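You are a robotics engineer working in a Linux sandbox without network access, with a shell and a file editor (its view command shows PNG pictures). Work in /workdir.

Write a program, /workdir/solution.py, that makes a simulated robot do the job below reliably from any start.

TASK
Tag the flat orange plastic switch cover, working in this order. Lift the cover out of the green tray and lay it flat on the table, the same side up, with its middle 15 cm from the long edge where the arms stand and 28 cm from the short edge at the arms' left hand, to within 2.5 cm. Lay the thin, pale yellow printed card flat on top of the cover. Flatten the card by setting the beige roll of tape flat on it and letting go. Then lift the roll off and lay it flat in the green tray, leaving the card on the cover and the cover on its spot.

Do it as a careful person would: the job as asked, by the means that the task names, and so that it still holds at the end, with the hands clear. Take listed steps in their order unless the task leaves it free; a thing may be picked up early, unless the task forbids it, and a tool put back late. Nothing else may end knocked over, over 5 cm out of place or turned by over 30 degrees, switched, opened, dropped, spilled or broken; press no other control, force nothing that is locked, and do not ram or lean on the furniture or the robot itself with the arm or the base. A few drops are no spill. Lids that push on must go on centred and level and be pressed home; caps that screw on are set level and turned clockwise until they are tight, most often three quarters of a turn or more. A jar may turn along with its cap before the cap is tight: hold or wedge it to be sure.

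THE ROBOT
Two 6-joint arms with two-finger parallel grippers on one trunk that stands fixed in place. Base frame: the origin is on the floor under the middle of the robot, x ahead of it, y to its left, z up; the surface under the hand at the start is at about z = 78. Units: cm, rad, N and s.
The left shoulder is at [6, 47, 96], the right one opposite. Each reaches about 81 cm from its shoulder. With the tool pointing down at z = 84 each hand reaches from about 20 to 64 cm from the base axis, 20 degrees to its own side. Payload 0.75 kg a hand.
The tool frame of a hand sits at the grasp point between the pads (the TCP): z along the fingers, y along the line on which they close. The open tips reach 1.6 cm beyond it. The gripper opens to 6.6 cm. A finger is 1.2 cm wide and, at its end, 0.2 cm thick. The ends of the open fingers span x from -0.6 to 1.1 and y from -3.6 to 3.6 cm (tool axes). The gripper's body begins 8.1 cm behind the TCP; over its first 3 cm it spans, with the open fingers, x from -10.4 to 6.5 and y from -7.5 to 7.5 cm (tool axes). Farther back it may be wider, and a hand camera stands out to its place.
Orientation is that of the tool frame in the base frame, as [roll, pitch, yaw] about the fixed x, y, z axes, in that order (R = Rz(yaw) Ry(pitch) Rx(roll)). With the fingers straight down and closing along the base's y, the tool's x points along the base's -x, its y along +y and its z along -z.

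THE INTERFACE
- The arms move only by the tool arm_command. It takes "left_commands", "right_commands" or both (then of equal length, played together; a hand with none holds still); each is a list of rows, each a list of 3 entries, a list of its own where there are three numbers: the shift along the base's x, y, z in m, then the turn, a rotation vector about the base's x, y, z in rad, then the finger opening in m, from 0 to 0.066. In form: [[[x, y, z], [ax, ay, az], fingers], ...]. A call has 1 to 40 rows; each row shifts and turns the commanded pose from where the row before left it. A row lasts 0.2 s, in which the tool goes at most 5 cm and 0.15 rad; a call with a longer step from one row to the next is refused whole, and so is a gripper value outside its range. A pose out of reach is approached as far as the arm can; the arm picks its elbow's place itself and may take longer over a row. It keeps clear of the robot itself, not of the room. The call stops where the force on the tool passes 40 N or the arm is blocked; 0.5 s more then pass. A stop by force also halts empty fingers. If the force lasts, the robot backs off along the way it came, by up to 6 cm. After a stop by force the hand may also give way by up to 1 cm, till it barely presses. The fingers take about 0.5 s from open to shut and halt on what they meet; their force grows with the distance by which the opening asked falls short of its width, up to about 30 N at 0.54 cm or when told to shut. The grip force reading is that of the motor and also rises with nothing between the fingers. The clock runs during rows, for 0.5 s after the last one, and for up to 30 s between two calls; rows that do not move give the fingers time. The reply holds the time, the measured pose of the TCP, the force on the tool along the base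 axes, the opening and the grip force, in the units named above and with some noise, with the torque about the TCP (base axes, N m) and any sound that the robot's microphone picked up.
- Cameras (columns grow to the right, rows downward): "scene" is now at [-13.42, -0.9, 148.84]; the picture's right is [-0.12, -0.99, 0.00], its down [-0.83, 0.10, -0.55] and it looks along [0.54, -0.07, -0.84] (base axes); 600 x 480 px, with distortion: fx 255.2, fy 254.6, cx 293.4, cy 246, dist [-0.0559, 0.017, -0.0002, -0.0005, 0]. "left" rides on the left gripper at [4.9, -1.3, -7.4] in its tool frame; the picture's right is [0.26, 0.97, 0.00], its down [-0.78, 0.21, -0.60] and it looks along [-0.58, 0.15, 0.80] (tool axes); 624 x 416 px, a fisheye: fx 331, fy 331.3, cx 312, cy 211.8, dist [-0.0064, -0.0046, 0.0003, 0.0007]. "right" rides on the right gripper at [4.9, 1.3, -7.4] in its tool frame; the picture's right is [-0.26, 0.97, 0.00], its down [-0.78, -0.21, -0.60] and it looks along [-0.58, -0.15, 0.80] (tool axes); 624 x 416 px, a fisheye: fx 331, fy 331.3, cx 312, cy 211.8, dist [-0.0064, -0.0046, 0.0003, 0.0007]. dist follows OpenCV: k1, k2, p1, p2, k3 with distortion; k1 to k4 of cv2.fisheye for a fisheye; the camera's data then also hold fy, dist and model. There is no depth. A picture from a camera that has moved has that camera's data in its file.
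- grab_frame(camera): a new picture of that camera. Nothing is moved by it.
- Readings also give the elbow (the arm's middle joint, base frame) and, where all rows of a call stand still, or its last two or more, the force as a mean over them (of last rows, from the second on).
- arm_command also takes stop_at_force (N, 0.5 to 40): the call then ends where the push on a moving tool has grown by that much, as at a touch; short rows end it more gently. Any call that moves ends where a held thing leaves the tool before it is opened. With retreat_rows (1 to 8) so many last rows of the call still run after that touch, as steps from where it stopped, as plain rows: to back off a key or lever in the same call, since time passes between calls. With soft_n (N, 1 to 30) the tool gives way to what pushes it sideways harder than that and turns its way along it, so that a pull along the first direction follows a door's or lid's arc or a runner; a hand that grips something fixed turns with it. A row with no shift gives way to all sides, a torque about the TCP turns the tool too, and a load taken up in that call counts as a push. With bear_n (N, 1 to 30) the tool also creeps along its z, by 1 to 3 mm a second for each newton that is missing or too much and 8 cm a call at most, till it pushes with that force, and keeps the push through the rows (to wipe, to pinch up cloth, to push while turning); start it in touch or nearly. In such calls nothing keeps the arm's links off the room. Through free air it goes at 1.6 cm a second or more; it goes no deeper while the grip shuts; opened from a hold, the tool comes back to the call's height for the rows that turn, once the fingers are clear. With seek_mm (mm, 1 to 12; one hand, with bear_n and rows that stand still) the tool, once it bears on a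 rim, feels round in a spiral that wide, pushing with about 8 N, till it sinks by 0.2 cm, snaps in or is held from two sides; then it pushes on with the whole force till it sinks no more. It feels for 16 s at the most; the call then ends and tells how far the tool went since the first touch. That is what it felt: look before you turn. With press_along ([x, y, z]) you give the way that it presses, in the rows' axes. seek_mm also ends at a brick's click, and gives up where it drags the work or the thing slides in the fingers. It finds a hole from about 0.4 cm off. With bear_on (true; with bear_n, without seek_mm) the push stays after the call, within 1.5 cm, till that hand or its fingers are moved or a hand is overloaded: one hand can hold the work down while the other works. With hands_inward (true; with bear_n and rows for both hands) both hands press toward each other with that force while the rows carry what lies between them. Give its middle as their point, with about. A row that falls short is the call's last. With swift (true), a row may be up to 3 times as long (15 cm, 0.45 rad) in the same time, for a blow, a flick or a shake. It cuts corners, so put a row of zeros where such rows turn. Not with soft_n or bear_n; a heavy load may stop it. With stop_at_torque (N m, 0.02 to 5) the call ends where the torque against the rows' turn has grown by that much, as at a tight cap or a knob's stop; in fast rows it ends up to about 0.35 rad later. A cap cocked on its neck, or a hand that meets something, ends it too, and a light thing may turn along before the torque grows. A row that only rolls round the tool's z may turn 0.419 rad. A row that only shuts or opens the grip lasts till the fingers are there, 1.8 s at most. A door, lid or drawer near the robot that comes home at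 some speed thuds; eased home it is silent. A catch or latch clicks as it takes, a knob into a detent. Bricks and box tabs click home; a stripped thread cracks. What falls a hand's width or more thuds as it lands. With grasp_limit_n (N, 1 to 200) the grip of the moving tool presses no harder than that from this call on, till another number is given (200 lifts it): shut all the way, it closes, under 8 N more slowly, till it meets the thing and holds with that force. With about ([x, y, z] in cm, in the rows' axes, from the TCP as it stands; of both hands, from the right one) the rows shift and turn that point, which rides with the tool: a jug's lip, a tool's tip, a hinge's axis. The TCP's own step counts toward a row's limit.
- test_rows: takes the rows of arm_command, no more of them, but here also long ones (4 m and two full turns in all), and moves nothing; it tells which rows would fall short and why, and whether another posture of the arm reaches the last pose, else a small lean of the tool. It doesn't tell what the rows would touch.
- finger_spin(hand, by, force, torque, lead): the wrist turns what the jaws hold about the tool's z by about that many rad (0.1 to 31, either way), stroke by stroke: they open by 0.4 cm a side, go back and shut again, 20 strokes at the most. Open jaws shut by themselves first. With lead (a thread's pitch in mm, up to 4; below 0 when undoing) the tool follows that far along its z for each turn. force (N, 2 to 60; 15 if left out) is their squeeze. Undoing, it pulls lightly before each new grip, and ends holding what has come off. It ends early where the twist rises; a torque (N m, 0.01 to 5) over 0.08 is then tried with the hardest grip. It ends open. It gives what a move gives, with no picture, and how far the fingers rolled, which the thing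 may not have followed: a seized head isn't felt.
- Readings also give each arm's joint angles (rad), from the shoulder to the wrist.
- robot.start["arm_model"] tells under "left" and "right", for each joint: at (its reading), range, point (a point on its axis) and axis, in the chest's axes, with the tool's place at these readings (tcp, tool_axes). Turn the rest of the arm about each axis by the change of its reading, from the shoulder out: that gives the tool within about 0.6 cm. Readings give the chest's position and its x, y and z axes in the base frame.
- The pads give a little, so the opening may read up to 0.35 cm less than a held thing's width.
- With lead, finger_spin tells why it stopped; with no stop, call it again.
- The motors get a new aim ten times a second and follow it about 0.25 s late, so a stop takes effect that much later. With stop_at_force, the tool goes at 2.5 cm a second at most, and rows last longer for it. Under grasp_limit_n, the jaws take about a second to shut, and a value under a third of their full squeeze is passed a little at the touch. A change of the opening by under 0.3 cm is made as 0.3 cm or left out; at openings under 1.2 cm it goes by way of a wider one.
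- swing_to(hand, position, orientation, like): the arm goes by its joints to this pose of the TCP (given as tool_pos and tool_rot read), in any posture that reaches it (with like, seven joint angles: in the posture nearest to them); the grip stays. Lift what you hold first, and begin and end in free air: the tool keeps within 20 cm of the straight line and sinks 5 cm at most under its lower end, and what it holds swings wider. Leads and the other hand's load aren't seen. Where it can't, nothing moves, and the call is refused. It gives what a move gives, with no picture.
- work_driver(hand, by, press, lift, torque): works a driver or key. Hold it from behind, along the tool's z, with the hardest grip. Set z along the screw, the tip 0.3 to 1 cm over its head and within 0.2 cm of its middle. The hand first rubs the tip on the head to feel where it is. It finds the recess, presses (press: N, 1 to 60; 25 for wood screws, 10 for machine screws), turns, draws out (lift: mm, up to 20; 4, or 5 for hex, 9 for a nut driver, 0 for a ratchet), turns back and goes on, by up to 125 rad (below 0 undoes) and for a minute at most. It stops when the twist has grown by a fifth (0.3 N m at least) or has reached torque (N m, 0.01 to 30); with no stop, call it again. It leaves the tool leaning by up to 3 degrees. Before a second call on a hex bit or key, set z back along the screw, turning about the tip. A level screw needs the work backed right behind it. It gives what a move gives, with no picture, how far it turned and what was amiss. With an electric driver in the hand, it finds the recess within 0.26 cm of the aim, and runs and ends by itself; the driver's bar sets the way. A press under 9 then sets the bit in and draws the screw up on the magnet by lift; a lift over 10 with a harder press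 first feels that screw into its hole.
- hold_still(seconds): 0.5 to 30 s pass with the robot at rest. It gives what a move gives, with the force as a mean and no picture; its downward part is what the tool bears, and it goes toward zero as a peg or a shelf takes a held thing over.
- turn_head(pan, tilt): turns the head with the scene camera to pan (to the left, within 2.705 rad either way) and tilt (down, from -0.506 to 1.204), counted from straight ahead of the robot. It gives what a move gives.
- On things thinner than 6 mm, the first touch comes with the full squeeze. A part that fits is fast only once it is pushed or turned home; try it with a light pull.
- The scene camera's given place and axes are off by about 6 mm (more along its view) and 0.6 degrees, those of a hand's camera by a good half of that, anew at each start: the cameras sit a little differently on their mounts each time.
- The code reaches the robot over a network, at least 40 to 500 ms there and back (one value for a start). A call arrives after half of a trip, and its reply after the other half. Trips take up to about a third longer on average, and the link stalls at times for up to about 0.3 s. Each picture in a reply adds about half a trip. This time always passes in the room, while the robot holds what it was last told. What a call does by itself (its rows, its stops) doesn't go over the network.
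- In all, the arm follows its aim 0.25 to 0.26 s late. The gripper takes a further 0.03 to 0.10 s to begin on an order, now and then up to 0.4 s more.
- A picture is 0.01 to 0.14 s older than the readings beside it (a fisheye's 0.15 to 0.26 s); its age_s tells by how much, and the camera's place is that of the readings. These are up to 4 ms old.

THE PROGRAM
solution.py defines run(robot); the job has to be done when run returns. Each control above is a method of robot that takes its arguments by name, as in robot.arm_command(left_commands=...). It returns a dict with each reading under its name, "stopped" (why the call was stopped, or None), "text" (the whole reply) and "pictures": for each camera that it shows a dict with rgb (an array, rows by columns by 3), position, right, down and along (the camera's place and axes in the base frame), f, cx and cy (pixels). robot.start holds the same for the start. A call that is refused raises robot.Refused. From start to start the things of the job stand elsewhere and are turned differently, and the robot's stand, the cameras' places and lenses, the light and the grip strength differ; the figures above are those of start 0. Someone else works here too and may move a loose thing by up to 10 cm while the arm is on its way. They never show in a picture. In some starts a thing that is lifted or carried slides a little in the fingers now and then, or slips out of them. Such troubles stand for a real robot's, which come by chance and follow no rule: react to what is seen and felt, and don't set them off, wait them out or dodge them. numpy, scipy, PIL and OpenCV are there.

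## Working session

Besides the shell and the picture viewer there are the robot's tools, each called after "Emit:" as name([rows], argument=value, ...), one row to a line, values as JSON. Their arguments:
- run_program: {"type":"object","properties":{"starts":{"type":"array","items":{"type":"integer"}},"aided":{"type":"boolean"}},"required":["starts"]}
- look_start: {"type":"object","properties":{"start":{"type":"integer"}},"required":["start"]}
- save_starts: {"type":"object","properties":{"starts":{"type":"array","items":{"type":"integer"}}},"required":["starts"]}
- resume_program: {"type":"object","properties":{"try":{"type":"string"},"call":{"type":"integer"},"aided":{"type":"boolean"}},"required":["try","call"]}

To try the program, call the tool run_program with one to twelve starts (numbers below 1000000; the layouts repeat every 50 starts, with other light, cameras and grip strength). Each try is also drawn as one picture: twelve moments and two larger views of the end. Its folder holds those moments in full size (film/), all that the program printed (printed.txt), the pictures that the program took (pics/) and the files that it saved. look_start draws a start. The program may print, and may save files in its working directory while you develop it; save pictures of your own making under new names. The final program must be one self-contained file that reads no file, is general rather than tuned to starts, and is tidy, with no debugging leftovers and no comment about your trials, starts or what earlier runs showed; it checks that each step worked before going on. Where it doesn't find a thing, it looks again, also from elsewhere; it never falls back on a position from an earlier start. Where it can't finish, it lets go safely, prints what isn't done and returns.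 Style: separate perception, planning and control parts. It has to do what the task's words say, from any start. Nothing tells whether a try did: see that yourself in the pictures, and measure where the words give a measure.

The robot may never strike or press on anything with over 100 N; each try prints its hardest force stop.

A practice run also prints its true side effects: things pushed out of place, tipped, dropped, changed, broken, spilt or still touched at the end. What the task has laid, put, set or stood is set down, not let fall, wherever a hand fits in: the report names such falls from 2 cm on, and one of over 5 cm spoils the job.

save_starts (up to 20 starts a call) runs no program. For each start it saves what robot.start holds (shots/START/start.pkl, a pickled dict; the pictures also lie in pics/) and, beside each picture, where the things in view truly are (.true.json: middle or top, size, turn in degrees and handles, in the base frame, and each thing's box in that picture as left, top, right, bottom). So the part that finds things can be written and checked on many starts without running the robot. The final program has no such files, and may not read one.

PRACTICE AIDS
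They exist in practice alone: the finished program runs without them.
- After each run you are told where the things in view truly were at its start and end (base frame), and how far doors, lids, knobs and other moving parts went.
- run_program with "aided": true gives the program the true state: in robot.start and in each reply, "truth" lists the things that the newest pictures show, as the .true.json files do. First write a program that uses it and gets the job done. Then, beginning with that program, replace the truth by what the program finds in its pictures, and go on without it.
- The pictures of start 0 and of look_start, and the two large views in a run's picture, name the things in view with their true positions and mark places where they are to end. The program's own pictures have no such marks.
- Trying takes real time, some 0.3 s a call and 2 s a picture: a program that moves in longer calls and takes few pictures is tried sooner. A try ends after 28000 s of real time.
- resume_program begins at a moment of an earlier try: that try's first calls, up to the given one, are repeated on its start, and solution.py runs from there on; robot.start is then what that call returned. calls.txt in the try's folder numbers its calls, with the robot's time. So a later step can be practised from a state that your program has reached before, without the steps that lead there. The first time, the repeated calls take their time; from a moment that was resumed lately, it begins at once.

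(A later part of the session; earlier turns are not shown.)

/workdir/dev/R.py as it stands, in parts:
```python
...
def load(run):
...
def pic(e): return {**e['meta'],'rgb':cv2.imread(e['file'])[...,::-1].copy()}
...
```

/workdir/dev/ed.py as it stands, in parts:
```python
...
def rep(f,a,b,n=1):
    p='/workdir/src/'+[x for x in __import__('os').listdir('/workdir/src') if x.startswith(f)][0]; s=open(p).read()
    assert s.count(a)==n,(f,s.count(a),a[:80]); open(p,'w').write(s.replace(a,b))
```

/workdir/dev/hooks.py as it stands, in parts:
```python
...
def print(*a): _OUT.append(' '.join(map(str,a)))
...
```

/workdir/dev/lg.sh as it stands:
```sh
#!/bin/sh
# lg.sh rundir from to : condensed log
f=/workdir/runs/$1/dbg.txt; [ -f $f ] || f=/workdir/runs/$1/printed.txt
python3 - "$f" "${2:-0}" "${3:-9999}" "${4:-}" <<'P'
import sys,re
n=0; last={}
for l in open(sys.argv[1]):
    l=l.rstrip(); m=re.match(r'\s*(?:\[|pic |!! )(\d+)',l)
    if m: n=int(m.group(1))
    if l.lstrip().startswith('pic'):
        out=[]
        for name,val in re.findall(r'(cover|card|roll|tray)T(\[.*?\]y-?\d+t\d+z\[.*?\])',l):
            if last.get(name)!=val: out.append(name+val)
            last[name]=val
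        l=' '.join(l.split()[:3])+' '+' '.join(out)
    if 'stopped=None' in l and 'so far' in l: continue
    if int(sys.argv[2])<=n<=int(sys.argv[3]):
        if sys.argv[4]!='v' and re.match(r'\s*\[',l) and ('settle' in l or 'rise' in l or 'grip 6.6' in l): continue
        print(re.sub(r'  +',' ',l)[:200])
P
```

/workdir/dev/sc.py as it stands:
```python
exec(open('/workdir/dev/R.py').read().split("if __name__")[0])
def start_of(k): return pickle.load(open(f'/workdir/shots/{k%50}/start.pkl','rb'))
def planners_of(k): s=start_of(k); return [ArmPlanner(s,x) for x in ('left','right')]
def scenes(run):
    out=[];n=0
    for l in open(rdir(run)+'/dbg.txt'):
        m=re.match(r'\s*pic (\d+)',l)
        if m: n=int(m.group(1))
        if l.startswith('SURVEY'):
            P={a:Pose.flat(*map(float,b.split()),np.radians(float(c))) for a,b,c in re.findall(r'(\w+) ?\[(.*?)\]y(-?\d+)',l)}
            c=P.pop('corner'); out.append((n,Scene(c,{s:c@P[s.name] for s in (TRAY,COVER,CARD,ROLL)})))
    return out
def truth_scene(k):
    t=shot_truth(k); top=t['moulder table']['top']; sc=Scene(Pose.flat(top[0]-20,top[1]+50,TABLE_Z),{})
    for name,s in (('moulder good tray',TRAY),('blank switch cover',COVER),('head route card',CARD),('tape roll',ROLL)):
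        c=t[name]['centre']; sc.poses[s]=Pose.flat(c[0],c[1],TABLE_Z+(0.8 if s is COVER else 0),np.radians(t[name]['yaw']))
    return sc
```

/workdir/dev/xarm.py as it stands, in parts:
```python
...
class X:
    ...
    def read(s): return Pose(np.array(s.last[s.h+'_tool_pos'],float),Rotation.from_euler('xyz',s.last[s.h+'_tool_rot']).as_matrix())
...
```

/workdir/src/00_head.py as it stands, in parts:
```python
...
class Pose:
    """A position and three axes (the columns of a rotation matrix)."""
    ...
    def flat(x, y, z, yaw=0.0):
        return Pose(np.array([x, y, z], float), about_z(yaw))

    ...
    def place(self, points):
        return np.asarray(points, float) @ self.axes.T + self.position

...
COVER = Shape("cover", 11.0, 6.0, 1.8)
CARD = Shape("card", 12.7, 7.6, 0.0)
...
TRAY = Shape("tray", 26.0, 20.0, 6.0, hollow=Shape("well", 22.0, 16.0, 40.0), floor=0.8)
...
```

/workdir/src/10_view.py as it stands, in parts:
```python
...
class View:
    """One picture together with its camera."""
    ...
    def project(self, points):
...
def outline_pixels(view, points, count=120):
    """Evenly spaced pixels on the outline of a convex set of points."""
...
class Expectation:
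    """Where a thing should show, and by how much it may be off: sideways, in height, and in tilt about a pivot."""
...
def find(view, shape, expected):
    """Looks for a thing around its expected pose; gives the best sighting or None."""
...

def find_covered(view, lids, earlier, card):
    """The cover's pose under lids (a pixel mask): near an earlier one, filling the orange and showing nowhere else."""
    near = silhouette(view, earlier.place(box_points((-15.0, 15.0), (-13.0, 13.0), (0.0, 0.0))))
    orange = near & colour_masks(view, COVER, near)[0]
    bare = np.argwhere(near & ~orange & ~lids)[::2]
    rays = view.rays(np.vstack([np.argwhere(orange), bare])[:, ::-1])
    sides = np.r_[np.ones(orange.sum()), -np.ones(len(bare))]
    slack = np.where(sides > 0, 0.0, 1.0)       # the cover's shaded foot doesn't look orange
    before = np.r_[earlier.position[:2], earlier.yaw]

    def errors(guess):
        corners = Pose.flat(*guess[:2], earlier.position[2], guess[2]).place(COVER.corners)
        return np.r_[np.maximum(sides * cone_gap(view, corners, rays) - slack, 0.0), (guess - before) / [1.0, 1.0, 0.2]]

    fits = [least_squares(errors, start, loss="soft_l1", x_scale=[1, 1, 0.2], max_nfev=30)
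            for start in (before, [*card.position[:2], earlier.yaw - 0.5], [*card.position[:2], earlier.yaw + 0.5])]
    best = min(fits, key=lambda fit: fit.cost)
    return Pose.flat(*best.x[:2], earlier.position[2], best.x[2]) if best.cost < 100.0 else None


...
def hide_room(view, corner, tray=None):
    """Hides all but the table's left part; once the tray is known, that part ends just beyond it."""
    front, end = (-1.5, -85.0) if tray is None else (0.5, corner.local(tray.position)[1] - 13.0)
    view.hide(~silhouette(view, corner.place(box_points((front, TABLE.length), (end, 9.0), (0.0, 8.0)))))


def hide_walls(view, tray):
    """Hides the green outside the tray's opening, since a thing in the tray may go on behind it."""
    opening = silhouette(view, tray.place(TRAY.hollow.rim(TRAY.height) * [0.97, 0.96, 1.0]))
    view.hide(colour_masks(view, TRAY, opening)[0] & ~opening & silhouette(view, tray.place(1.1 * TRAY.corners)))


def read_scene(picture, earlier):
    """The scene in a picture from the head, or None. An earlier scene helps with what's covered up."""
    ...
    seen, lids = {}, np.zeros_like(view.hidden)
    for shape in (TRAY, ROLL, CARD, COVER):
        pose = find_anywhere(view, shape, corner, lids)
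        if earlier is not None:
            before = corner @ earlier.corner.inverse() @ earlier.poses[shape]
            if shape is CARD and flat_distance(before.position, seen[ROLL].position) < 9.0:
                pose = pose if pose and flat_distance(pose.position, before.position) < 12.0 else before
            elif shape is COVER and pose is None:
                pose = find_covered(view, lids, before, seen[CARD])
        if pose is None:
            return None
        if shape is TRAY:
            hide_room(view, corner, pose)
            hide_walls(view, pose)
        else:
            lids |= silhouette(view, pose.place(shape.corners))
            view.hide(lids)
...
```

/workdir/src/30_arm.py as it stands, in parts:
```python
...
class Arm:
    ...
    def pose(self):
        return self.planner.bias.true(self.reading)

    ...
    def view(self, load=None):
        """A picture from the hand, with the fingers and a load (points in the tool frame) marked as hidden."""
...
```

```bash
cd /workdir; dev/lg.sh 021_start12 0 97 | grep -v "^ \[" | cut -c1-170; cat dev/sim.py
```

```text
pic 4 scene cover[53.5, -30.0, 79.7]y0t0z[78.8, 80.6] card[64.1, 17.6, 78.0]y45t0z[78.0, 78.0] roll[43.5, 9.9, 80.4]y-110t0z[78.0, 82.8]
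SURVEY corner [30.14 25.15 78. ]y0 tray[ 23.72 -55.26 0. ]y-1 cover[ 23.88 -55.53 0.8 ]y-2 card[34.71 -7.61 0. ]y47 roll[ 13.96 -15.18 0. ]y-1
STEP laying the cover on its spot
LEG cover right tilt20lo [ 54.38 -30.22 78.8 ]y-1 -> [45.32 -2.75 78. ]y90
pic 7 right 
 locate cover exp [ 54.38 -30.22 78.8 ]y-1 -> [ 53.39 -30.25 78.8 ]y-1 lean[-2.6 -0.6 2.2] rise0.09 vis0.95 m1.00 odd0.6
pic 8 scene 
 inspect cover rel None nofit
pic 11 right cover[48.2, -26.0, 79.7]y2t0z[78.8, 80.6]
 locate cover exp [ 53.39 -30.25 78.8 ]y-1 -> None nofit
 locate cover exp [ 53.39 -30.25 78.8 ]y-1 -> None nofit
Setback: the right hand doesn't see the cover where it was
pic 15 scene 
SURVEY corner [30.3 25.16 78. ]y0 tray[ 23.71 -55.21 0. ]y-1 cover[ 20.94 -51.68 0.8 ]y-10 card[34.6 -7.52 0. ]y47 roll[ 13.83 -15.16 0. ]y-1
STEP laying the cover on its spot
LEG cover None
pic 18 right 
 locate cover exp [ 51.46 -26.43 78.8 ]y-10 -> None nofit
 locate cover exp [ 51.46 -26.43 78.8 ]y-10 -> None nofit
Setback: the right hand doesn't see the cover where it was
pic 22 scene 
SURVEY corner [30.3 25.16 78. ]y0 tray[ 23.71 -55.19 0. ]y-1 cover[ 20.92 -51.63 0.8 ]y-8 card[34.58 -7.54 0. ]y47 roll[ 13.8 -15.15 0. ]y-1
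STEP laying the cover on its spot
LEG cover None
pic 25 right 
 locate cover exp [ 51.44 -26.39 78.8 ]y-8 -> [ 48.26 -26.19 78.8 ]y-8 lean[-2.3 -0.6 -6.4] rise0.07 vis0.64 m1.00 odd0.5
pic 26 scene 
 inspect cover rel None nofit
pic 31 right cover[48.3, -26.0, 79.7]y2t0z[78.8, 80.6]
 locate cover exp [ 48.26 -26.19 78.8 ]y-8 -> [ 48.36 -26.18 78.8 ]y-8 lean[-2.1 0.4 -6.4] rise-0.08 vis0.33 m0.97 odd1.2
pic 38 scene cover[50.8, -29.6, 79.7]y2t0z[78.8, 80.6]
SURVEY corner [30.3 25.4 78. ]y0 tray[ 23.93 -55.34 0. ]y-0 cover[ 21.4 -55.23 0.8 ]y1 card[34.58 -7.61 0. ]y47 roll[ 13.88 -15.34 0. ]y-0
STEP laying the cover on its spot
LEG cover right tilt10hi [ 51.7 -29.83 78.8 ]y-179 -> [45.3 -2.6 78. ]y90
pic 41 right 
 locate cover exp [ 51.7 -29.83 78.8 ]y-179 -> [ 50.77 -29.54 78.8 ]y-179 lean[-2. -0.1 2. ] rise0.07 vis0.99 m1.00 odd0.5
pic 42 scene 
 inspect cover rel [-0.12 0.01 -0. ][ 0. 0. -0.4] vis0.52 m0.98 odd0.0
pic 46 right 
 locate cover exp [ 50.77 -29.54 78.8 ]y-179 -> [ 50.78 -29.59 78.8 ]y-179 lean[-2. 0.1 2. ] rise-0.02 vis0.72 m1.00 odd0.5
pic 50 right cover[50.9, -29.6, 87.2]y2t1z[86.2, 88.1]
 inspect cover rel [-0.02 -0.02 0. ][-0.1 -0.2 0. ] vis0.57 m1.00 odd0.0
pic 52 right cover[48.4, -19.5, 88.4]y-32t2z[87.3, 89.5]
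 inspect cover rel [-0.08 0.01 -0.04][ 0.1 -0. -0.1] vis0.56 m1.00 odd0.0
pic 54 right cover[46.1, -9.1, 81.9]y-66t3z[80.6, 83.1]
 inspect cover rel [-0.03 -0. -0.06][ 0.2 0.1 -0.1] vis0.51 m1.00 odd0.1
pic 56 right cover[44.6, -2.1, 86.8]y-89t2z[85.6, 87.9]
 inspect cover rel [ 0.07 -0.06 0.05][-1. 0.1 0. ] vis0.49 m1.00 odd0.1
pic 57 scene cover[44.6, -2.1, 86.8]y-89t2z[85.7, 87.9]
 inspect cover rel [ 0.46 0.4 -0. ][0. 0. 3.6] vis0.40 m1.00 odd0.0
pic 65 scene cover[45.1, -2.3, 78.9]y-89t0z[78.0, 79.8]
SURVEY corner [30.3 25.28 78. ]y0 tray[ 23.8 -55.28 0. ]y-0 cover[ 15.46 -27.55 0. ]y-89 card[34.58 -7.56 0. ]y47 roll[ 13.84 -15.3 0. ]y4
STEP laying the card on the cover
PINCH None
DRAG 10.4 (array([-0.01, 4.23, 0. ]), np.float64(34.0))
pic 68 left 
 locate card exp [64.9 17.79 78. ]y47 -> [63.88 17.07 78. ]y47 lean[-3.7 2.5 6.3] rise-0.01 vis0.76 m1.00 odd1.0
pic 69 scene 
 inspect card rel [ 0.01 -0.06 0. ][-0. -0. 0.2] vis0.78 m1.00 odd0.0
pic 74 left card[64.3, 17.5, 78.0]y45t0z[78.0, 78.0]
 locate card exp [63.88 17.07 78. ]y47 -> [63.86 16.66 78. ]y47 lean[-3.4 2.8 6.3] rise-0.07 vis0.78 m1.00 odd0.5
pic 82 scene card[64.1, 21.5, 78.0]y45t0z[78.0, 78.0]
SURVEY corner [30.14 25.28 78. ]y0 tray[ 23.85 -55.33 0. ]y-1 cover[ 15.56 -27.58 0. ]y-89 card[34.63 -3.62 0. ]y44 roll[ 13.97 -15.35 0. ]y4
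STEP laying the card on the cover
PINCH az-50 dip8 grip[4.76 3.63 0. ] cost9.0
DRAG 9.6 (array([-0.63, 0.35, 0. ]), np.float64(22.0))
pic 87 left 
 locate card exp [64.78 21.81 78. ]y45 -> [62.52 19.61 78. ]y45 lean[-1.9 1.8 5.3] rise0.02 vis0.92 m0.98 odd0.6
pic 88 scene 
 inspect card rel [ 0. -0.03 0. ][-0. -0. 0.4] vis1.00 m1.00 odd0.1
pic 90 left 
 locate card exp [62.52 19.61 78. ]y45 -> [62.32 19.73 78. ]y45 lean[-1.3 2.1 5.4] rise0.05 vis1.00 m0.97 odd0.3
pic 97 left card[64.2, 21.3, 80.0]y44t7z[79.4, 80.5]
 shows_card True
LAY az7 dip38 card[45.03 -2.33 79.8 ]y102 cover[45.82 -2.23 78. ]y-89 cost5.1
# offline walk through the plans: sim.py seeds [disturb]
exec(open('/workdir/dev/sc.py').read())
from multiprocessing import Pool
import time
def tl(leg): return f"{leg.side[0]}{np.degrees(np.arccos(-leg.grip.axes[2,2])):.0f}"
def jig(rng,p,s=0.6,a=0.04): return Pose.flat(*(p.position+np.r_[rng.normal(0,s,2),0]),p.yaw+rng.normal(0,a))
def one(a):
    k,seed,dist=a; rng=np.random.default_rng(k*100+seed); sc=truth_scene(k); PL=planners_of(k); out=[]; t0=time.time()
    sc=sc.shifted(np.r_[rng.normal(0,0.8,2),0])
    if dist:
        sh=[COVER,CARD,ROLL][rng.integers(3)]
        for _ in range(100):
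            d=rng.uniform(3,10)*heading(rng.uniform(0,6.3)); p=sc.poses[sh].shifted(d); pts=p.place(sh.skeleton)
            ok=Surroundings(sc,without=[sh],close=[COVER,CARD,ROLL]).from_things(pts+0.1*UP).min()>0.0 and TABLE.side_distance(sc.table.local(pts)).max()<0
            if ok: sc=sc.with_pose(sh,p); out.append(f"[{sh.name}{d[:2].round()}]"); break
    cleared=[0]
    def transfer(sc,sh,pos,yaw=None):
        for _ in range(3):
            leg=plan_transfer(PL,sc,sh,pos,yaw)
            if leg is None: return sc,False
            out.append(sh.name[0]+':'+tl(leg)); 
            pl=PL[leg.side=='right']; ar=Surroundings(sc,without=[sh],close=[COVER,CARD]); held=leg.grip.inverse()
            if pl.carry(leg.pick@leg.grip,leg.place@leg.grip,held.place(sh.skeleton),ar,CLEARANCE[sh]) is None: out.append('NOCARRY')
            sc=sc.with_pose(sh,jig(rng,leg.place))
            if flat_distance(leg.place.position,pos)<3: return sc,True
        return sc,False
    def clear(sc):
        cleared[0]+=1; p=plan_clearing(PL,sc) if cleared[0]<3 else None
        out.append('clear')
        return (sc,False) if p is None else transfer(sc,ROLL,p)
    def fail(w): return f"FAIL {k}/{seed} {w} "+' '.join(out)
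    while True:
        sc,ok=transfer(sc,COVER,sc.spot,sc.poses[CARD].yaw+0.8)
        if ok: break
        tm=(sc.poses[TRAY].position-sc.poses[COVER].position)*[1,1,0]
        if sc.lies_on(COVER) is TRAY and np.linalg.norm(tm)>1:
            c=plan_slide(PL,sc,COVER,np.zeros(3),tm)
            if c.then is not None: out.append('slidecover'); sc=sc.with_pose(COVER,jig(rng,sc.poses[COVER].shifted(tm),0.3)); continue
        sc,ok=clear(sc)
        if not ok: return fail('cover')
    for i in range(8):
        pinch,drag=plan_pinch(PL[0],sc),plan_drag(PL,sc)
        if pinch.cost<drag.cost+1.0: break
        if drag.then is None:
            sc,ok=clear(sc)
            if not ok: return fail('card')
            continue
        out.append(f"d{drag.then.side[0]}{np.linalg.norm(drag.then.shift):.0f}"); sc=sc.with_pose(CARD,jig(rng,sc.poses[CARD].shifted(drag.then.shift),0.25))
    else: return fail('drags')
    c=plan_laying(PL[0],sc,pinch.then.grip); l=c.then
    if PL[0].carry(pinch.then.shut,l.viewpoint(),pinch.then.grip.inverse().place(CARD.skeleton),Surroundings(sc,without=[CARD]),2.0,WRIST_UP) is None: out.append('NOCARRY')
    b=first_touch(sc.poses[COVER],l.card,near_edge(l.card@l.grip),l.azimuth,l.dip)
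    out.append(f"lay(az{np.degrees(l.azimuth):.0f} dip{np.degrees(l.dip):.0f} off{flat_distance(l.card.position,sc.poses[COVER].position):.1f} r{b[0]:.0f} b{b[1]:.1f} y{np.degrees(wrap(l.card.yaw-sc.poses[COVER].yaw,np.pi)):.0f} c{c.cost:.0f})")
    sc=sc.with_pose(CARD,jig(rng,l.card))
    sc,ok=transfer(sc,ROLL,(sc.top(COVER)+sc.poses[CARD].position)/2)
    if not ok: return fail('stack')
    sc,ok=transfer(sc,ROLL,sc.poses[TRAY].place([0,0,.8]))
    if not ok: return fail('tray')
    return f"{k}/{seed} {sc.spot[:2].round()} "+' '.join(out)+f" {time.time()-t0:.0f}s"
if __name__=='__main__':
    ks=eval(sys.argv[3]) if len(sys.argv)>3 else range(30)
    with Pool(2) as p:
        for r in p.imap(one,[(k,s,int(sys.argv[2])) for s in eval(sys.argv[1]) for k in ks]): print(r,flush=True)
```

```bash
cd /workdir; dev/lg.sh 021_start12 107 160 | cut -c1-190; cat dev/sv2.py; cat dev/zoom.py; cat dev/R.py
```

```text
pic 109 scene cover[46.8, -2.7, 78.9]y-94t0z[78.0, 79.8] card[44.5, -2.5, 79.8]y94t0z[79.8, 79.9]
SURVEY corner [30.3 25.06 78. ]y0 tray[ 23.7 -55.1 0. ]y-0 cover[ 16.77 -27.64 0. ]y-95 card[ 14.93 -27.75 1.8 ]y-85 roll[ 13.84 -15.1 0. ]y-5
STEP getting the card flat on the cover
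STEP nudge 0.1 ('right', array([-5.79, -0.35, -0.9 ]), array([ 2.99, 0.18, -0. ]), array([ 0.12, 0.13, -0.98]), array([-0.07, 0.99, 0.12]))
 [111 t188] r at[42.08 -4.51 87.84] w6.60 swing_to err[ 0.36 -0.45 -1.5 ][-1.1 0.2 -0.1] q [0.87 0.67 1.19 0.01 1.1 0.84]
pic 112 right 
 locate card exp [45.35 -2.63 79.8 ]y-85 -> [44.32 -2.54 79.8 ]y-85 lean[-2.3 -0.9 3.7] rise0.04 vis0.91 m0.88 odd0.2
pic 113 scene 
 inspect card rel None vis0.40 m0.96 odd0.0
 [114 t192] r at[38.6 -3. 84.84] w0.00 nudge_card err[-0.2 0.07 -0.19][-0.7 -0.1 -0.2]
 [116 t195] r at[38.71 -3.22 80.5 ] w0.00 nudge_card err[-0.09 -0.15 -0.03][-0.1 0.1 -0. ]
 [119 t201] r at[40.44 -3.07 80.65] w0.00 nudge_card err[ 0.19 -0.12 -0.39][-0.5 0.1 -0.2]
 [120 t203] r at[39.81 -3.81 86.38] w0.00 nudge_card err[ 0.01 -0.03 -0.19][-0.4 0.2 -0.1]
pic 123 scene card[46.1, -2.3, 79.8]y95t0z[79.8, 79.9]
SURVEY corner [30.3 25.28 78. ]y0 tray[ 23.81 -55.28 0. ]y-0 cover[ 17.02 -27.65 0. ]y-92 card[ 16.54 -27.72 1.8 ]y-83 roll[ 13.85 -15.26 0. ]y5
STEP getting the cover back on its spot
 [125 t214] r at[42.61 -7.27 87. ] w6.60 swing_to err[-0.18 -0.41 -1.14][-0.7 0.4 -0.3] q [ 0.83 0.52 1.52 -0.01 0.73 0.01]
pic 126 right 
 locate card exp [46.9 -2.4 79.8]y-83 -> [45.9 -2.44 79.8 ]y-83 lean[-2.2 -1. 4.9] rise-0.04 vis0.66 m1.00 odd0.5
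pic 127 scene 
 inspect card rel [-0.14 -0.08 0. ][ 0. -0. -0.9] vis0.51 m1.00 odd0.0
 [128 t218] r at[45.99 -2.41 85.75] w0.00 slide err[-0.03 0.14 -0.2 ][0.2 0. 0. ]
 [129 t219] r at[45.87 -2.55 82.95] w0.00 slide err[-0.15 -0. -0. ][ 0.2 -0.1 -0.1]
 [131 t223] r at[45.96 -2.45 81.69] w0.00 touch_down F [-5.34, -6.33, 8.02]
pic 132 right cover[46.9, -2.6, 78.9]y-94t0z[78.0, 79.8] card[46.2, -2.1, 79.8]y95t0z[79.8, 79.9]
 locate card exp [45.9 -2.44 79.8 ]y-83 -> None nofit
 locate card exp [45.9 -2.44 79.8 ]y-83 -> None nofit
Setback: the right hand doesn't see the card where it was
 [133 t229] r at[46.04 -2.48 81.71] w2.44 grip 2.5 0.1
pic 137 scene cover[46.5, -2.5, 78.9]y-94t0z[78.0, 79.8] card[45.6, -1.9, 79.8]y95t0z[79.8, 79.9]
SURVEY corner [30.3 25.4 78. ]y0 tray[ 23.93 -55.35 0. ]y-0 cover[ 17.02 -27.65 0. ]y-92 card[ 16.01 -27.46 1.8 ]y-82 roll[ 13.89 -15.4 0. ]y-5
STEP getting the cover back on its spot
 [139 t243] r at[41.07 -5.14 87.42] w6.55 swing_to err[-0.31 -0.28 -0.99][-1.3 0.1 -0.7] q [ 0.89 0.52 1.5 -0.04 0.74 0.96]
pic 140 right 
 locate card exp [46.31 -2.06 79.8 ]y-82 -> [45.45 -2.24 79.8 ]y-82 lean[-3.1 1. 5.2] rise0.60 vis0.64 m0.78 odd1.4
pic 141 scene 
 inspect card rel [-0.18 -0.07 0. ][ 0. 0. -2.4] vis0.56 m1.00 odd0.0
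 [142 t248] r at[45.95 -2.65 85.96] w0.00 slide err[-0.03 0.13 0.06][-0. -0.2 0.5]
 [143 t249] r at[45.76 -2.9 82.7 ] w0.00 slide err[-0.22 -0.12 -0.2 ][-0.2 0.2 0.1]
 [145 t253] r at[45.89 -2.79 82.25] w0.00 touch_down F [-0.3, 0.75, 8.47]
pic 146 right cover[46.6, -2.4, 78.9]y-94t0z[78.0, 79.8] card[45.7, -1.7, 79.8]y95t0z[79.8, 79.9]
 locate card exp [45.45 -2.24 79.8 ]y-82 -> [46.17 -3.1 79.8 ]y-82 lean[-5.9 0.4 5.1] rise0.44 vis0.42 m0.71 odd2.7
 [150 t260] r at[43.97 -3.21 82.09] w0.00 rub [-2.02 -0.35 0. ]
pic 154 scene cover[44.8, -2.8, 78.9]y-94t0z[78.0, 79.8] card[43.7, -2.3, 79.8]y95t0z[79.8, 79.9]
SURVEY corner [30.3 25.28 78. ]y0 tray[ 23.8 -55.28 0. ]y-0 cover[ 15.66 -27.71 0. ]y-86 card[ 14.19 -27.78 1.8 ]y-83 roll[ 13.82 -15.31 0. ]y-4
STEP flattening the card with the roll
LEG roll left tilt20lo [44.15 10. 78. ]y-19 -> [45.29 -2.43 79.8 ]y-15
 [158 t276] l at[38.19 12.37 91.16] w6.55 swing_to err[-0.52 0.47 -0.18][0.7 0.2 0.4] q [ 0.9 0.3 1.72 -0.26 0.86 0.71]
pic 159 left 
 locate roll exp [44.15 10. 78. ]y-19 -> [43.2 8.9 78. ]y-19 lean[-1.8 3. 0. ] rise-0.12 vis0.86 m0.96 odd0.8
pic 160 scene 
 inspect roll rel [ 0. -0.01 -0. ][-0. 0. 0.] vis0.64 m0.84 odd0.0
# survey errors vs truth on all logged surveys: sv2.py 'glob'...
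exec(open('/workdir/dev/R.py').read().split("if __name__")[0])
from multiprocessing import Pool
import time
def one(run):
    P=load(run); L=_U(open(run+'/log.pkl','rb')).load(); names={n:name for n,name,*_ in L}
    prev=None; out=[]; last=None; T={}
    for n in sorted(P):
        T.update(truth(P[n]))
        if P[n]['camera']!='scene' or names.get(n-1)!='turn_head': continue
        key=str([T[s]['centre'] for s in T])
        if key==last: continue
        last=key; t0=time.time(); sc=read_scene(pic(P[n]),prev); dt=time.time()-t0
        if sc is None: out.append(f"{run[-10:]}:{n} NONE"); continue
        prev=sc; top=table_top(run); c=np.array([top[0]-20,top[1]+50,78]); txt=''
        for s in (COVER,CARD,ROLL):
            if s not in T: continue
            p=sc.corner.inverse()@sc.poses[s]; e=p.place([0,0,s.height/2])-(np.array(T[s]['centre'])-c)
            dy=0 if s.round else np.degrees(wrap(p.yaw-np.radians(T[s]['yaw']),np.pi))
            if np.abs(e).max()>float(os.environ.get('THR',0.8)) or abs(dy)>5 or p.tilt>0.01 or T[s]['tilt']>3: txt+=f" {s.name}{e.round(1)}y{dy:.0f}t{np.degrees(p.tilt):.0f}/{T[s]['tilt']}"
        if txt: out.append(f"{run[-10:]}:{n} {dt:.1f}s"+txt)
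    return out
if __name__=='__main__':
    runs=sorted(sum([glob.glob('/workdir/runs/'+a) for a in sys.argv[1:]],[]))
    with Pool(2) as p:
        for o in p.map(one,runs):
            if o: print('\n'.join(o))
exec(open('/workdir/dev/R.py').read().split("if __name__")[0])
ims=[]
for a in sys.argv[1:]:
    run,n=a.split(':'); P=load(run); E=P[int(n)]; v=View(pic(E)); T=[truth(P[k]) for k in sorted(P) if k<=int(n) and COVER in truth(P[k])][-1]
    u,w=v.project(np.array(T[COVER]['centre'])).round().astype(int); im=cv2.imread(E['file'])[w-26:w+26,u-32:u+32]
    im=cv2.resize(im,None,fx=5,fy=5,interpolation=cv2.INTER_NEAREST); cv2.putText(im,a[-10:],(3,14),0,0.45,(255,0,255),1); ims.append(im)
while len(ims)%4: ims.append(np.zeros_like(ims[0]))
cv2.imwrite('/tmp/m.png',np.vstack([np.hstack(ims[i:i+4]) for i in range(0,len(ims),4)]))
import sys,glob,pickle,json,re,os,cv2,numpy as np
src=''.join(open(f).read() for f in sorted(glob.glob('/workdir/src/*.py')))
exec(compile(src,'src','exec'),globals())
np.set_printoptions(precision=2,suppress=True,linewidth=200)
NAMES={'blank switch cover':COVER,'head route card':CARD,'tape roll':ROLL,'moulder good tray':TRAY}
class _U(pickle.Unpickler):
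    def find_class(s,m,n): return globals()[n] if n in ('Pose','Expectation','Bias','Doubt','Scene','Shape') else super().find_class(m,n)
def rdir(run): return run if os.path.isdir(run) else '/workdir/runs/'+run
def load(run):
    d=rdir(run); L=_U(open(d+'/log.pkl','rb')).load()
    files=sorted(f for f in glob.glob(d+'/pics/*.png') if not os.path.basename(f).startswith('000_'))
    out={}; k=0
    for n,name,kw,r,p in L:
        if name=='grab_frame':
            c=kw['camera']
            while k<len(files) and c not in os.path.basename(files[k]): k+=1
            if k<len(files): out[n]=dict(file=files[k],meta=p[c],reply=r,camera=c); k+=1
    return out
def pic(e): return {**e['meta'],'rgb':cv2.imread(e['file'])[...,::-1].copy()}
def truth(e): return {NAMES[t['name']]:t for t in e['reply'].get('truth',[]) if t['name'] in NAMES and 'centre' in t}
def shot_truth(k):
    d={}
    for f in glob.glob(f'/workdir/shots/{k%50}/pics/*.true.json'):
        t=json.load(open(f)); t=t if isinstance(t,list) else t.get('things',t)
        for x in t: d.setdefault(x['name'],{}).update(x)
    return d
def table_top(run): return shot_truth(int(run.split('start')[-1]))['moulder table']['top']
def montage(ims,n=3,sc=0.8,out='/tmp/m.png'):
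    res=[]
    for label,im in ims:
        im=np.ascontiguousarray(im)
        if im.shape[:2]==(480,600): im=im[70:290,170:500]
        im=cv2.resize(im,(int(624*sc),int(416*sc)),interpolation=cv2.INTER_AREA if im.shape[1]>624*sc else cv2.INTER_CUBIC)
        cv2.putText(im,label,(3,16),0,0.5,(255,0,255),2); res.append(im)
    while len(res)%n: res.append(np.zeros_like(res[0]))
    cv2.imwrite(out,np.vstack([np.hstack(res[i:i+n]) for i in range(0,len(res),n)]))
if __name__=='__main__':
    ims=[]
    for a in sys.argv[3:]:
        run,ns=a.split(':'); P=load(run)
        ims+=[(f'{run[-7:]}:{n}',cv2.imread(P[int(n)]['file'])) for n in ns.split(',')]
    montage(ims,int(sys.argv[1]),float(sys.argv[2]))
```

```bash
cd /workdir; cat > dev/t17.py <<'P'
exec(open('/workdir/dev/R.py').read().split("if __name__")[0])
ims=[]
for a in sys.argv[1:]:
    run,n=a.split(':'); P=load(run); E=P[int(n)]; sc=read_scene(pic(E),None); v=View(pic(E))
    hide_room(v,sc.corner,sc.poses[TRAY]); hide_walls(v,sc.poses[TRAY])
    s=find(v,COVER,Expectation(sc.corner@Pose.flat(25,-35,0),50.0)); print(s.pose.position,s.visible,s.matched, sc.poses[COVER].position,sc.poses[TRAY].position)
    im=cv2.imread(E['file']); u,w=v.project(sc.poses[COVER].position).round().astype(int); K=10
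    for mode in (0,1):
        x=im.copy()
        if mode: x[v.hidden]//=3
        x=cv2.resize(x[w-26:w+26,u-26:u+26],None,fx=K,fy=K,interpolation=cv2.INTER_NEAREST)
        if mode:
          for p in outline_pixels(v,sc.poses[COVER].place(COVER.corners)): cv2.circle(x,tuple(((p-[u-26,w-26]+.5)*K).astype(int)),1,(255,255,0),-1)
        ims.append(x)
cv2.imwrite('/tmp/m.png',np.hstack(ims))
P
python3 dev/t17.py 021_start12:15
```

```text
Traceback (most recent call last):
  File "/workdir/dev/t17.py", line 5, in <module>
    hide_room(v,sc.corner,sc.poses[TRAY]); hide_walls(v,sc.poses[TRAY])
                ^^^^^^^^^
AttributeError: 'NoneType' object has no attribute 'corner'
```

View /tmp/m.png

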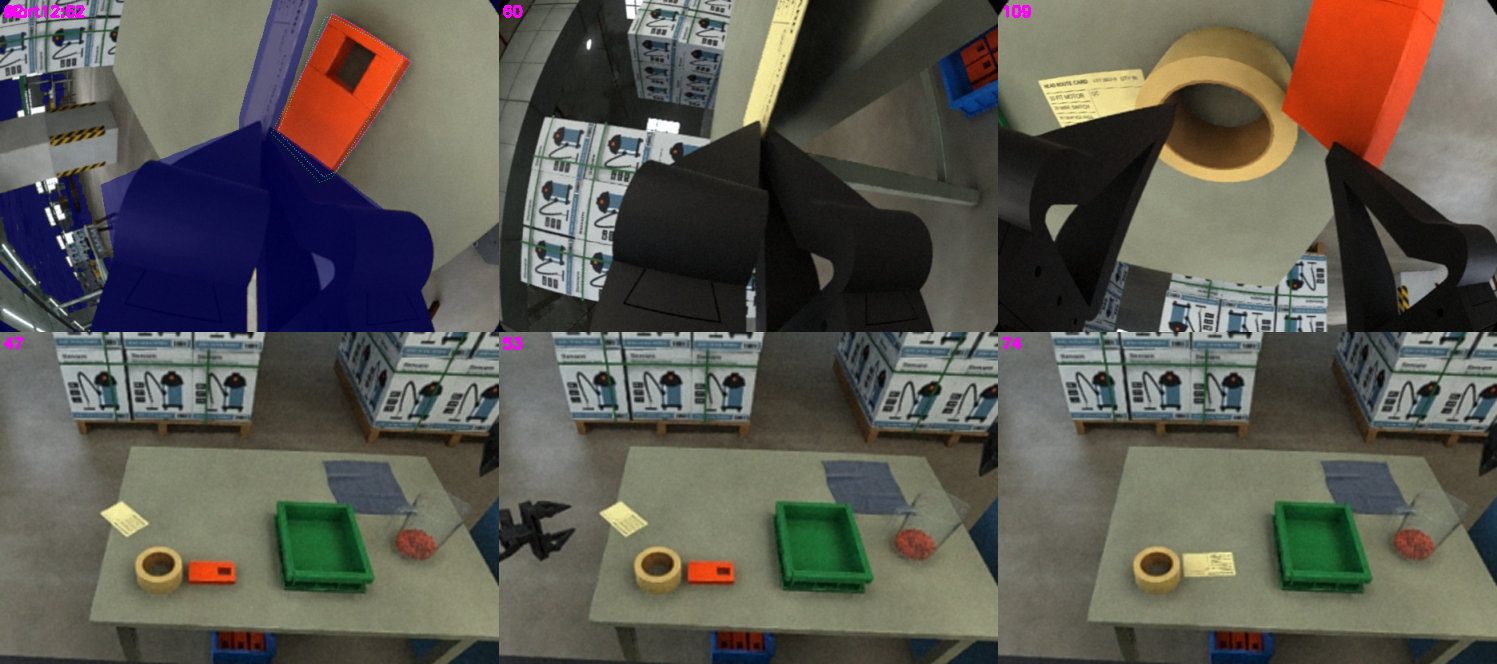

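```bash
cd /workdir; cat > dev/t17.py <<'P'
exec(open('/workdir/dev/R.py').read().split("if __name__")[0])
ims=[]
for a in sys.argv[1:]:
    run,n=a.split(':'); P=load(run); E=P[int(n)]; e=read_scene(pic(P[4]),None); sc=read_scene(pic(E),e); v=View(pic(E))
    hide_room(v,sc.corner,sc.poses[TRAY]); hide_walls(v,sc.poses[TRAY])
    s=find(v,COVER,Expectation(sc.corner@Pose.flat(25,-35,0),50.0)); print(s and (s.pose.position,s.visible,s.matched), sc.poses[COVER].position,sc.poses[TRAY].position)
    im=cv2.imread(E['file']); u,w=v.project(sc.poses[COVER].position).round().astype(int); K=8
    for mode in (0,1):
        x=im.copy()
        if mode: x[v.hidden]//=3
        x=cv2.resize(x[w-26:w+26,u-26:u+26],None,fx=K,fy=K,interpolation=cv2.INTER_NEAREST)
        if mode:
          for p in outline_pixels(v,sc.poses[COVER].place(COVER.corners)): cv2.circle(x,tuple(((p-[u-26,w-26]+.5)*K).astype(int)),1,(255,255,0),-1)
        ims.append(x)
cv2.imwrite('/tmp/m.png',np.hstack(ims))
P
grep -n "Setback" -B3 runs/018_start13/dbg.txt | grep "pic" | head -3;  grep -n "Setback" -A5 runs/018_start13/dbg.txt | grep "pic" | head -3; python3 dev/t17.py 021_start12:15 018_start13:15
```

```text
13-   pic 11 right coverT[48.8, -32.0, 79.7]y-1t0z[78.8, 80.6] cardT[61.9, 9.6, 78.0]y-171t0z[78.0, 78.0] rollT[44.6, 3.4, 80.4]y-179t0z[78.0, 82.8]
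76-   pic 53 right coverT[48.8, -32.0, 79.7]y-1t0z[78.8, 80.6] cardT[61.9, 9.6, 78.0]y-171t0z[78.0, 78.0] rollT[41.7, 13.2, 85.4]y175t7z[82.1, 88.6]
123-   pic 75 right coverT[48.8, -32.0, 79.7]y-1t0z[78.8, 80.6] cardT[61.9, 9.6, 78.0]y-171t0z[78.0, 78.0] rollT[41.4, 12.2, 84.5]y170t1z[81.9, 87.0]
18-   pic 16 scene coverT[48.8, -32.0, 79.7]y-1t0z[78.8, 80.6] cardT[61.9, 9.6, 78.0]y-171t0z[78.0, 78.0] rollT[44.6, 3.4, 80.4]y-179t0z[78.0, 82.8]
None [ 51.46 -26.43  78.8 ] [ 54.24 -29.96  78.  ]Traceback (most recent call last):
  File "/workdir/dev/t17.py", line 4, in <module>
    run,n=a.split(':'); P=load(run); E=P[int(n)]; e=read_scene(pic(P[4]),None); sc=read_scene(pic(E),e); v=View(pic(E))
                                       ~^^^^^^^^
KeyError: 15
```

View /tmp/m.png

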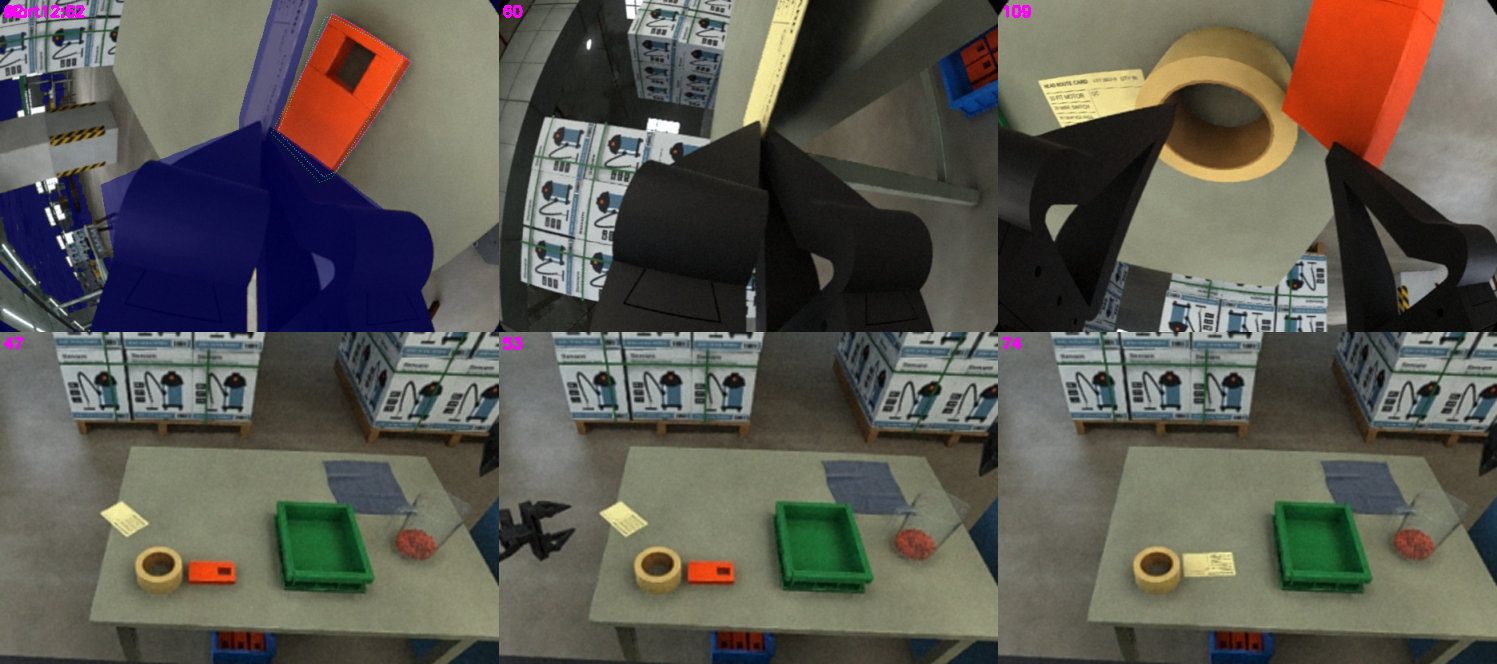

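```bash
cd /workdir; python3 dev/t17.py 021_start12:15 018_start13:16 && echo ok
```

```text
None [ 51.46 -26.43  78.8 ] [ 54.24 -29.96  78.  ]
None [ 50.68 -32.1   78.8 ] [ 53.73 -34.71  78.  ]
ok
```

View /tmp/m.png

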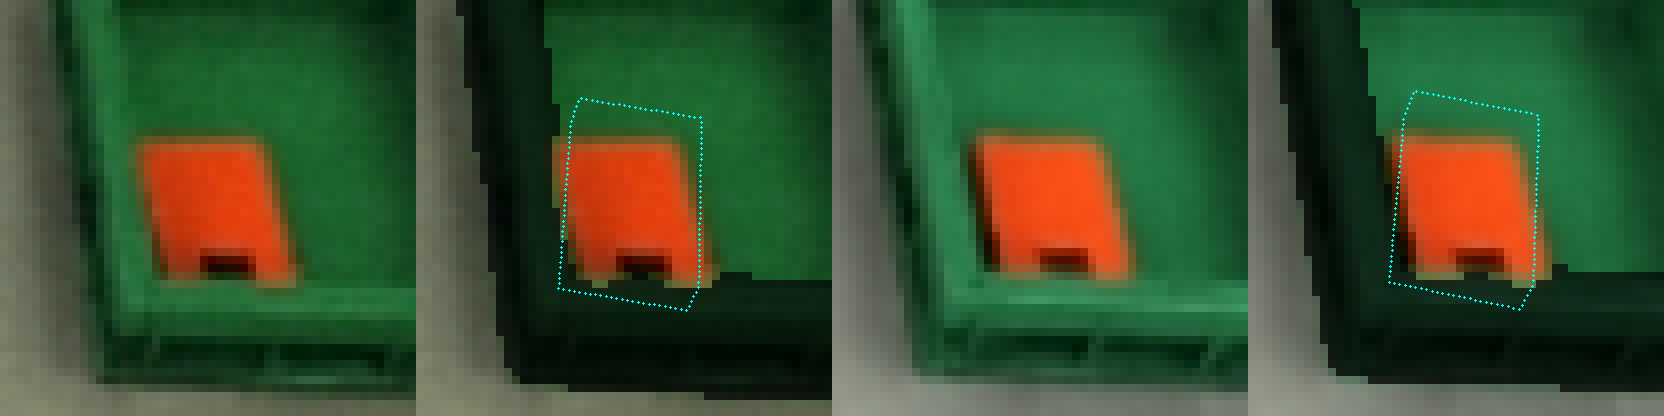

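```bash
cd /workdir; cat dev/ed.py; python3 - <<'P'
exec(open('dev/ed.py').read())
rep('10','''def find_covered(view, lids, earlier, card):
    """The cover's pose under lids (a pixel mask): near an earlier one, filling the orange and showing nowhere else."""''','''def find_covered(view, earlier, card):
    """The pose of a mostly hidden cover: near an earlier one, filling the orange and showing nowhere else."""''')
rep('10','near & ~orange & ~lids)','near & ~orange & ~view.hidden)')
rep('10','find_covered(view, lids, before, seen[CARD])','find_covered(view, before, seen[CARD])')
P
python3 dev/t17.py 021_start12:15 018_start13:16; time python3 dev/sv2.py '021*' '018*' '017*'
```

```text
import sys
def rep(f,a,b,n=1):
    p='/workdir/src/'+[x for x in __import__('os').listdir('/workdir/src') if x.startswith(f)][0]; s=open(p).read()
    assert s.count(a)==n,(f,s.count(a),a[:80]); open(p,'w').write(s.replace(a,b))
None [ 50.19 -26.14  78.8 ] [ 54.24 -29.96  78.  ]
None [ 50.49 -29.7   78.8 ] [ 53.73 -34.71  78.  ]
017_start5:151 0.7s roll[ 0.6 -0.9 -0. ]y0t0/0
18_start10:77 0.5s cover[ 0.9 -0.1 -0. ]y2t0/0
18_start10:139 0.4s cover[ 0.8  0.  -0. ]y3t0/0
18_start12:74 0.6s cover[-15.3 -57.3 -49.6]y-67t0/92 card[-1.2 -0.2  1.8]y1t0/0
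18_start12:91 0.5s cover[-15.2 -57.4 -49.8]y-68t0/92 card[-1.2 -0.4  1.8]y1t0/0
18_start12:104 0.5s cover[-15.1 -57.4 -49.9]y-68t0/92 card[-1.1 -0.4  1.8]y1t0/0
18_start13:16 0.6s cover[ 2.4  2.5 -0. ]y87t0/0
18_start13:38 0.6s cover[ 2.2  2.6 -0. ]y86t0/0
18_start13:62 0.6s cover[ 2.5  2.4 -0. ]y79t0/0
18_start13:85 0.5s cover[ 2.2  2.5 -0. ]y87t0/0
18_start13:117 0.5s cover[ 2.   2.6 -0. ]y90t0/0
18_start13:145 0.5s cover[ 1.7  2.7 -0. ]y-85t0/0
18_start13:173 0.5s cover[ 2.4  2.5 -0. ]y87t0/0
18_start13:202 0.5s cover[ 2.4  2.5 -0. ]y87t0/0
18_start13:226 0.5s cover[ 2.1  2.6 -0. ]y87t0/0
18_start13:248 0.5s cover[ 2.1  2.6 -0. ]y86t0/0
18_start13:271 0.5s cover[ 2.2  2.5 -0. ]y88t0/0
18_start13:296 0.5s cover[ 1.8  2.6 -0. ]y-86t0/0
18_start13:324 0.5s cover[ 2.3  2.6 -0. ]y86t0/0
18_start13:352 0.5s cover[ 1.9  2.6 -0. ]y-88t0/0
18_start13:375 0.5s cover[ 2.   2.5 -0. ]y-86t0/0
18_start13:397 0.5s cover[ 1.7  2.5 -0. ]y-85t0/0
18_start13:426 0.5s cover[ 2.2  2.7 -0. ]y87t0/0
18_start13:454 0.5s cover[ 2.2  2.6 -0. ]y-90t0/0
18_start13:479 0.5s cover[ 2.5  2.6 -0. ]y83t0/0
18_start13:503 0.5s cover[ 1.5  2.7 -0. ]y-81t0/0
18_start13:528 0.5s cover[ 2.1  2.4 -0. ]y-87t0/0
18_start13:553 0.5s cover[ 1.6  2.7 -0. ]y-83t0/0
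18_start13:578 0.5s cover[ 2.6  2.3 -0. ]y81t0/0
18_start13:603 0.4s cover[ 2.6  2.5 -0. ]y82t0/0
18_start13:629 0.4s cover[ 2.6  2.5 -0. ]y82t0/0
18_start13:651 0.4s cover[ 2.5  2.5 -0. ]y88t0/0
18_start13:671 0.4s cover[ 2.7  2.2 -0. ]y86t0/0
18_start13:702 0.4s cover[ 2.7  2.5 -0. ]y83t0/0
18_start13:727 0.5s cover[ 2.2  2.6 -0. ]y88t0/0
018_start8:120 NONE
018_start8:154 1.8s card[-1.2  1.   0. ]y7t0/0
018_start8:262 1.0s card[11.9 -0.5 -1.8]y31t0/0
018_start9:4 0.5s cover[ 0.5 -0.8 -0. ]y-1t0/0
21_start12:15 0.5s cover[ 1.5 -0.4 -0. ]y-11t0/0
21_start12:154 0.5s cover[ 0.9  0.1 -0. ]y8t0/0
21_start12:180 1.1s cover[ 0.9  0.1 -0. ]y8t0/0
21_start12:210 0.5s cover[ 0.8  0.1 -0. ]y8t0/0
21_start13:107 0.9s card[ 0.6  0.1 -0.3]y-0t22/21
21_start13:124 0.8s card[ 0.4  0.4 -0.6]y2t21/24
21_start13:143 0.9s card[ 0.3  0.3 -0.4]y1t19/21
21_start13:161 0.8s card[ 0.4  0.3 -0.3]y0t22/22
21_start13:182 0.9s card[ 0.5  0.2 -0.3]y0t22/21
21_start13:199 0.8s card[ 0.4  0.3 -0.3]y1t22/22
21_start13:219 1.0s card[ 0.4  0.4 -0.5]y1t22/23
21_start13:237 1.0s card[ 0.3  0.3 -0.3]y0t22/21 roll[-0.2  0.2  0.8]y0t13/0
21_start13:262 0.9s card[ 0.3  0.3 -0.4]y1t20/22 roll[-0.3  0.3  0.7]y0t15/0
real	0m49.018s
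user	1m22.221s
sys	0m1.210s
```

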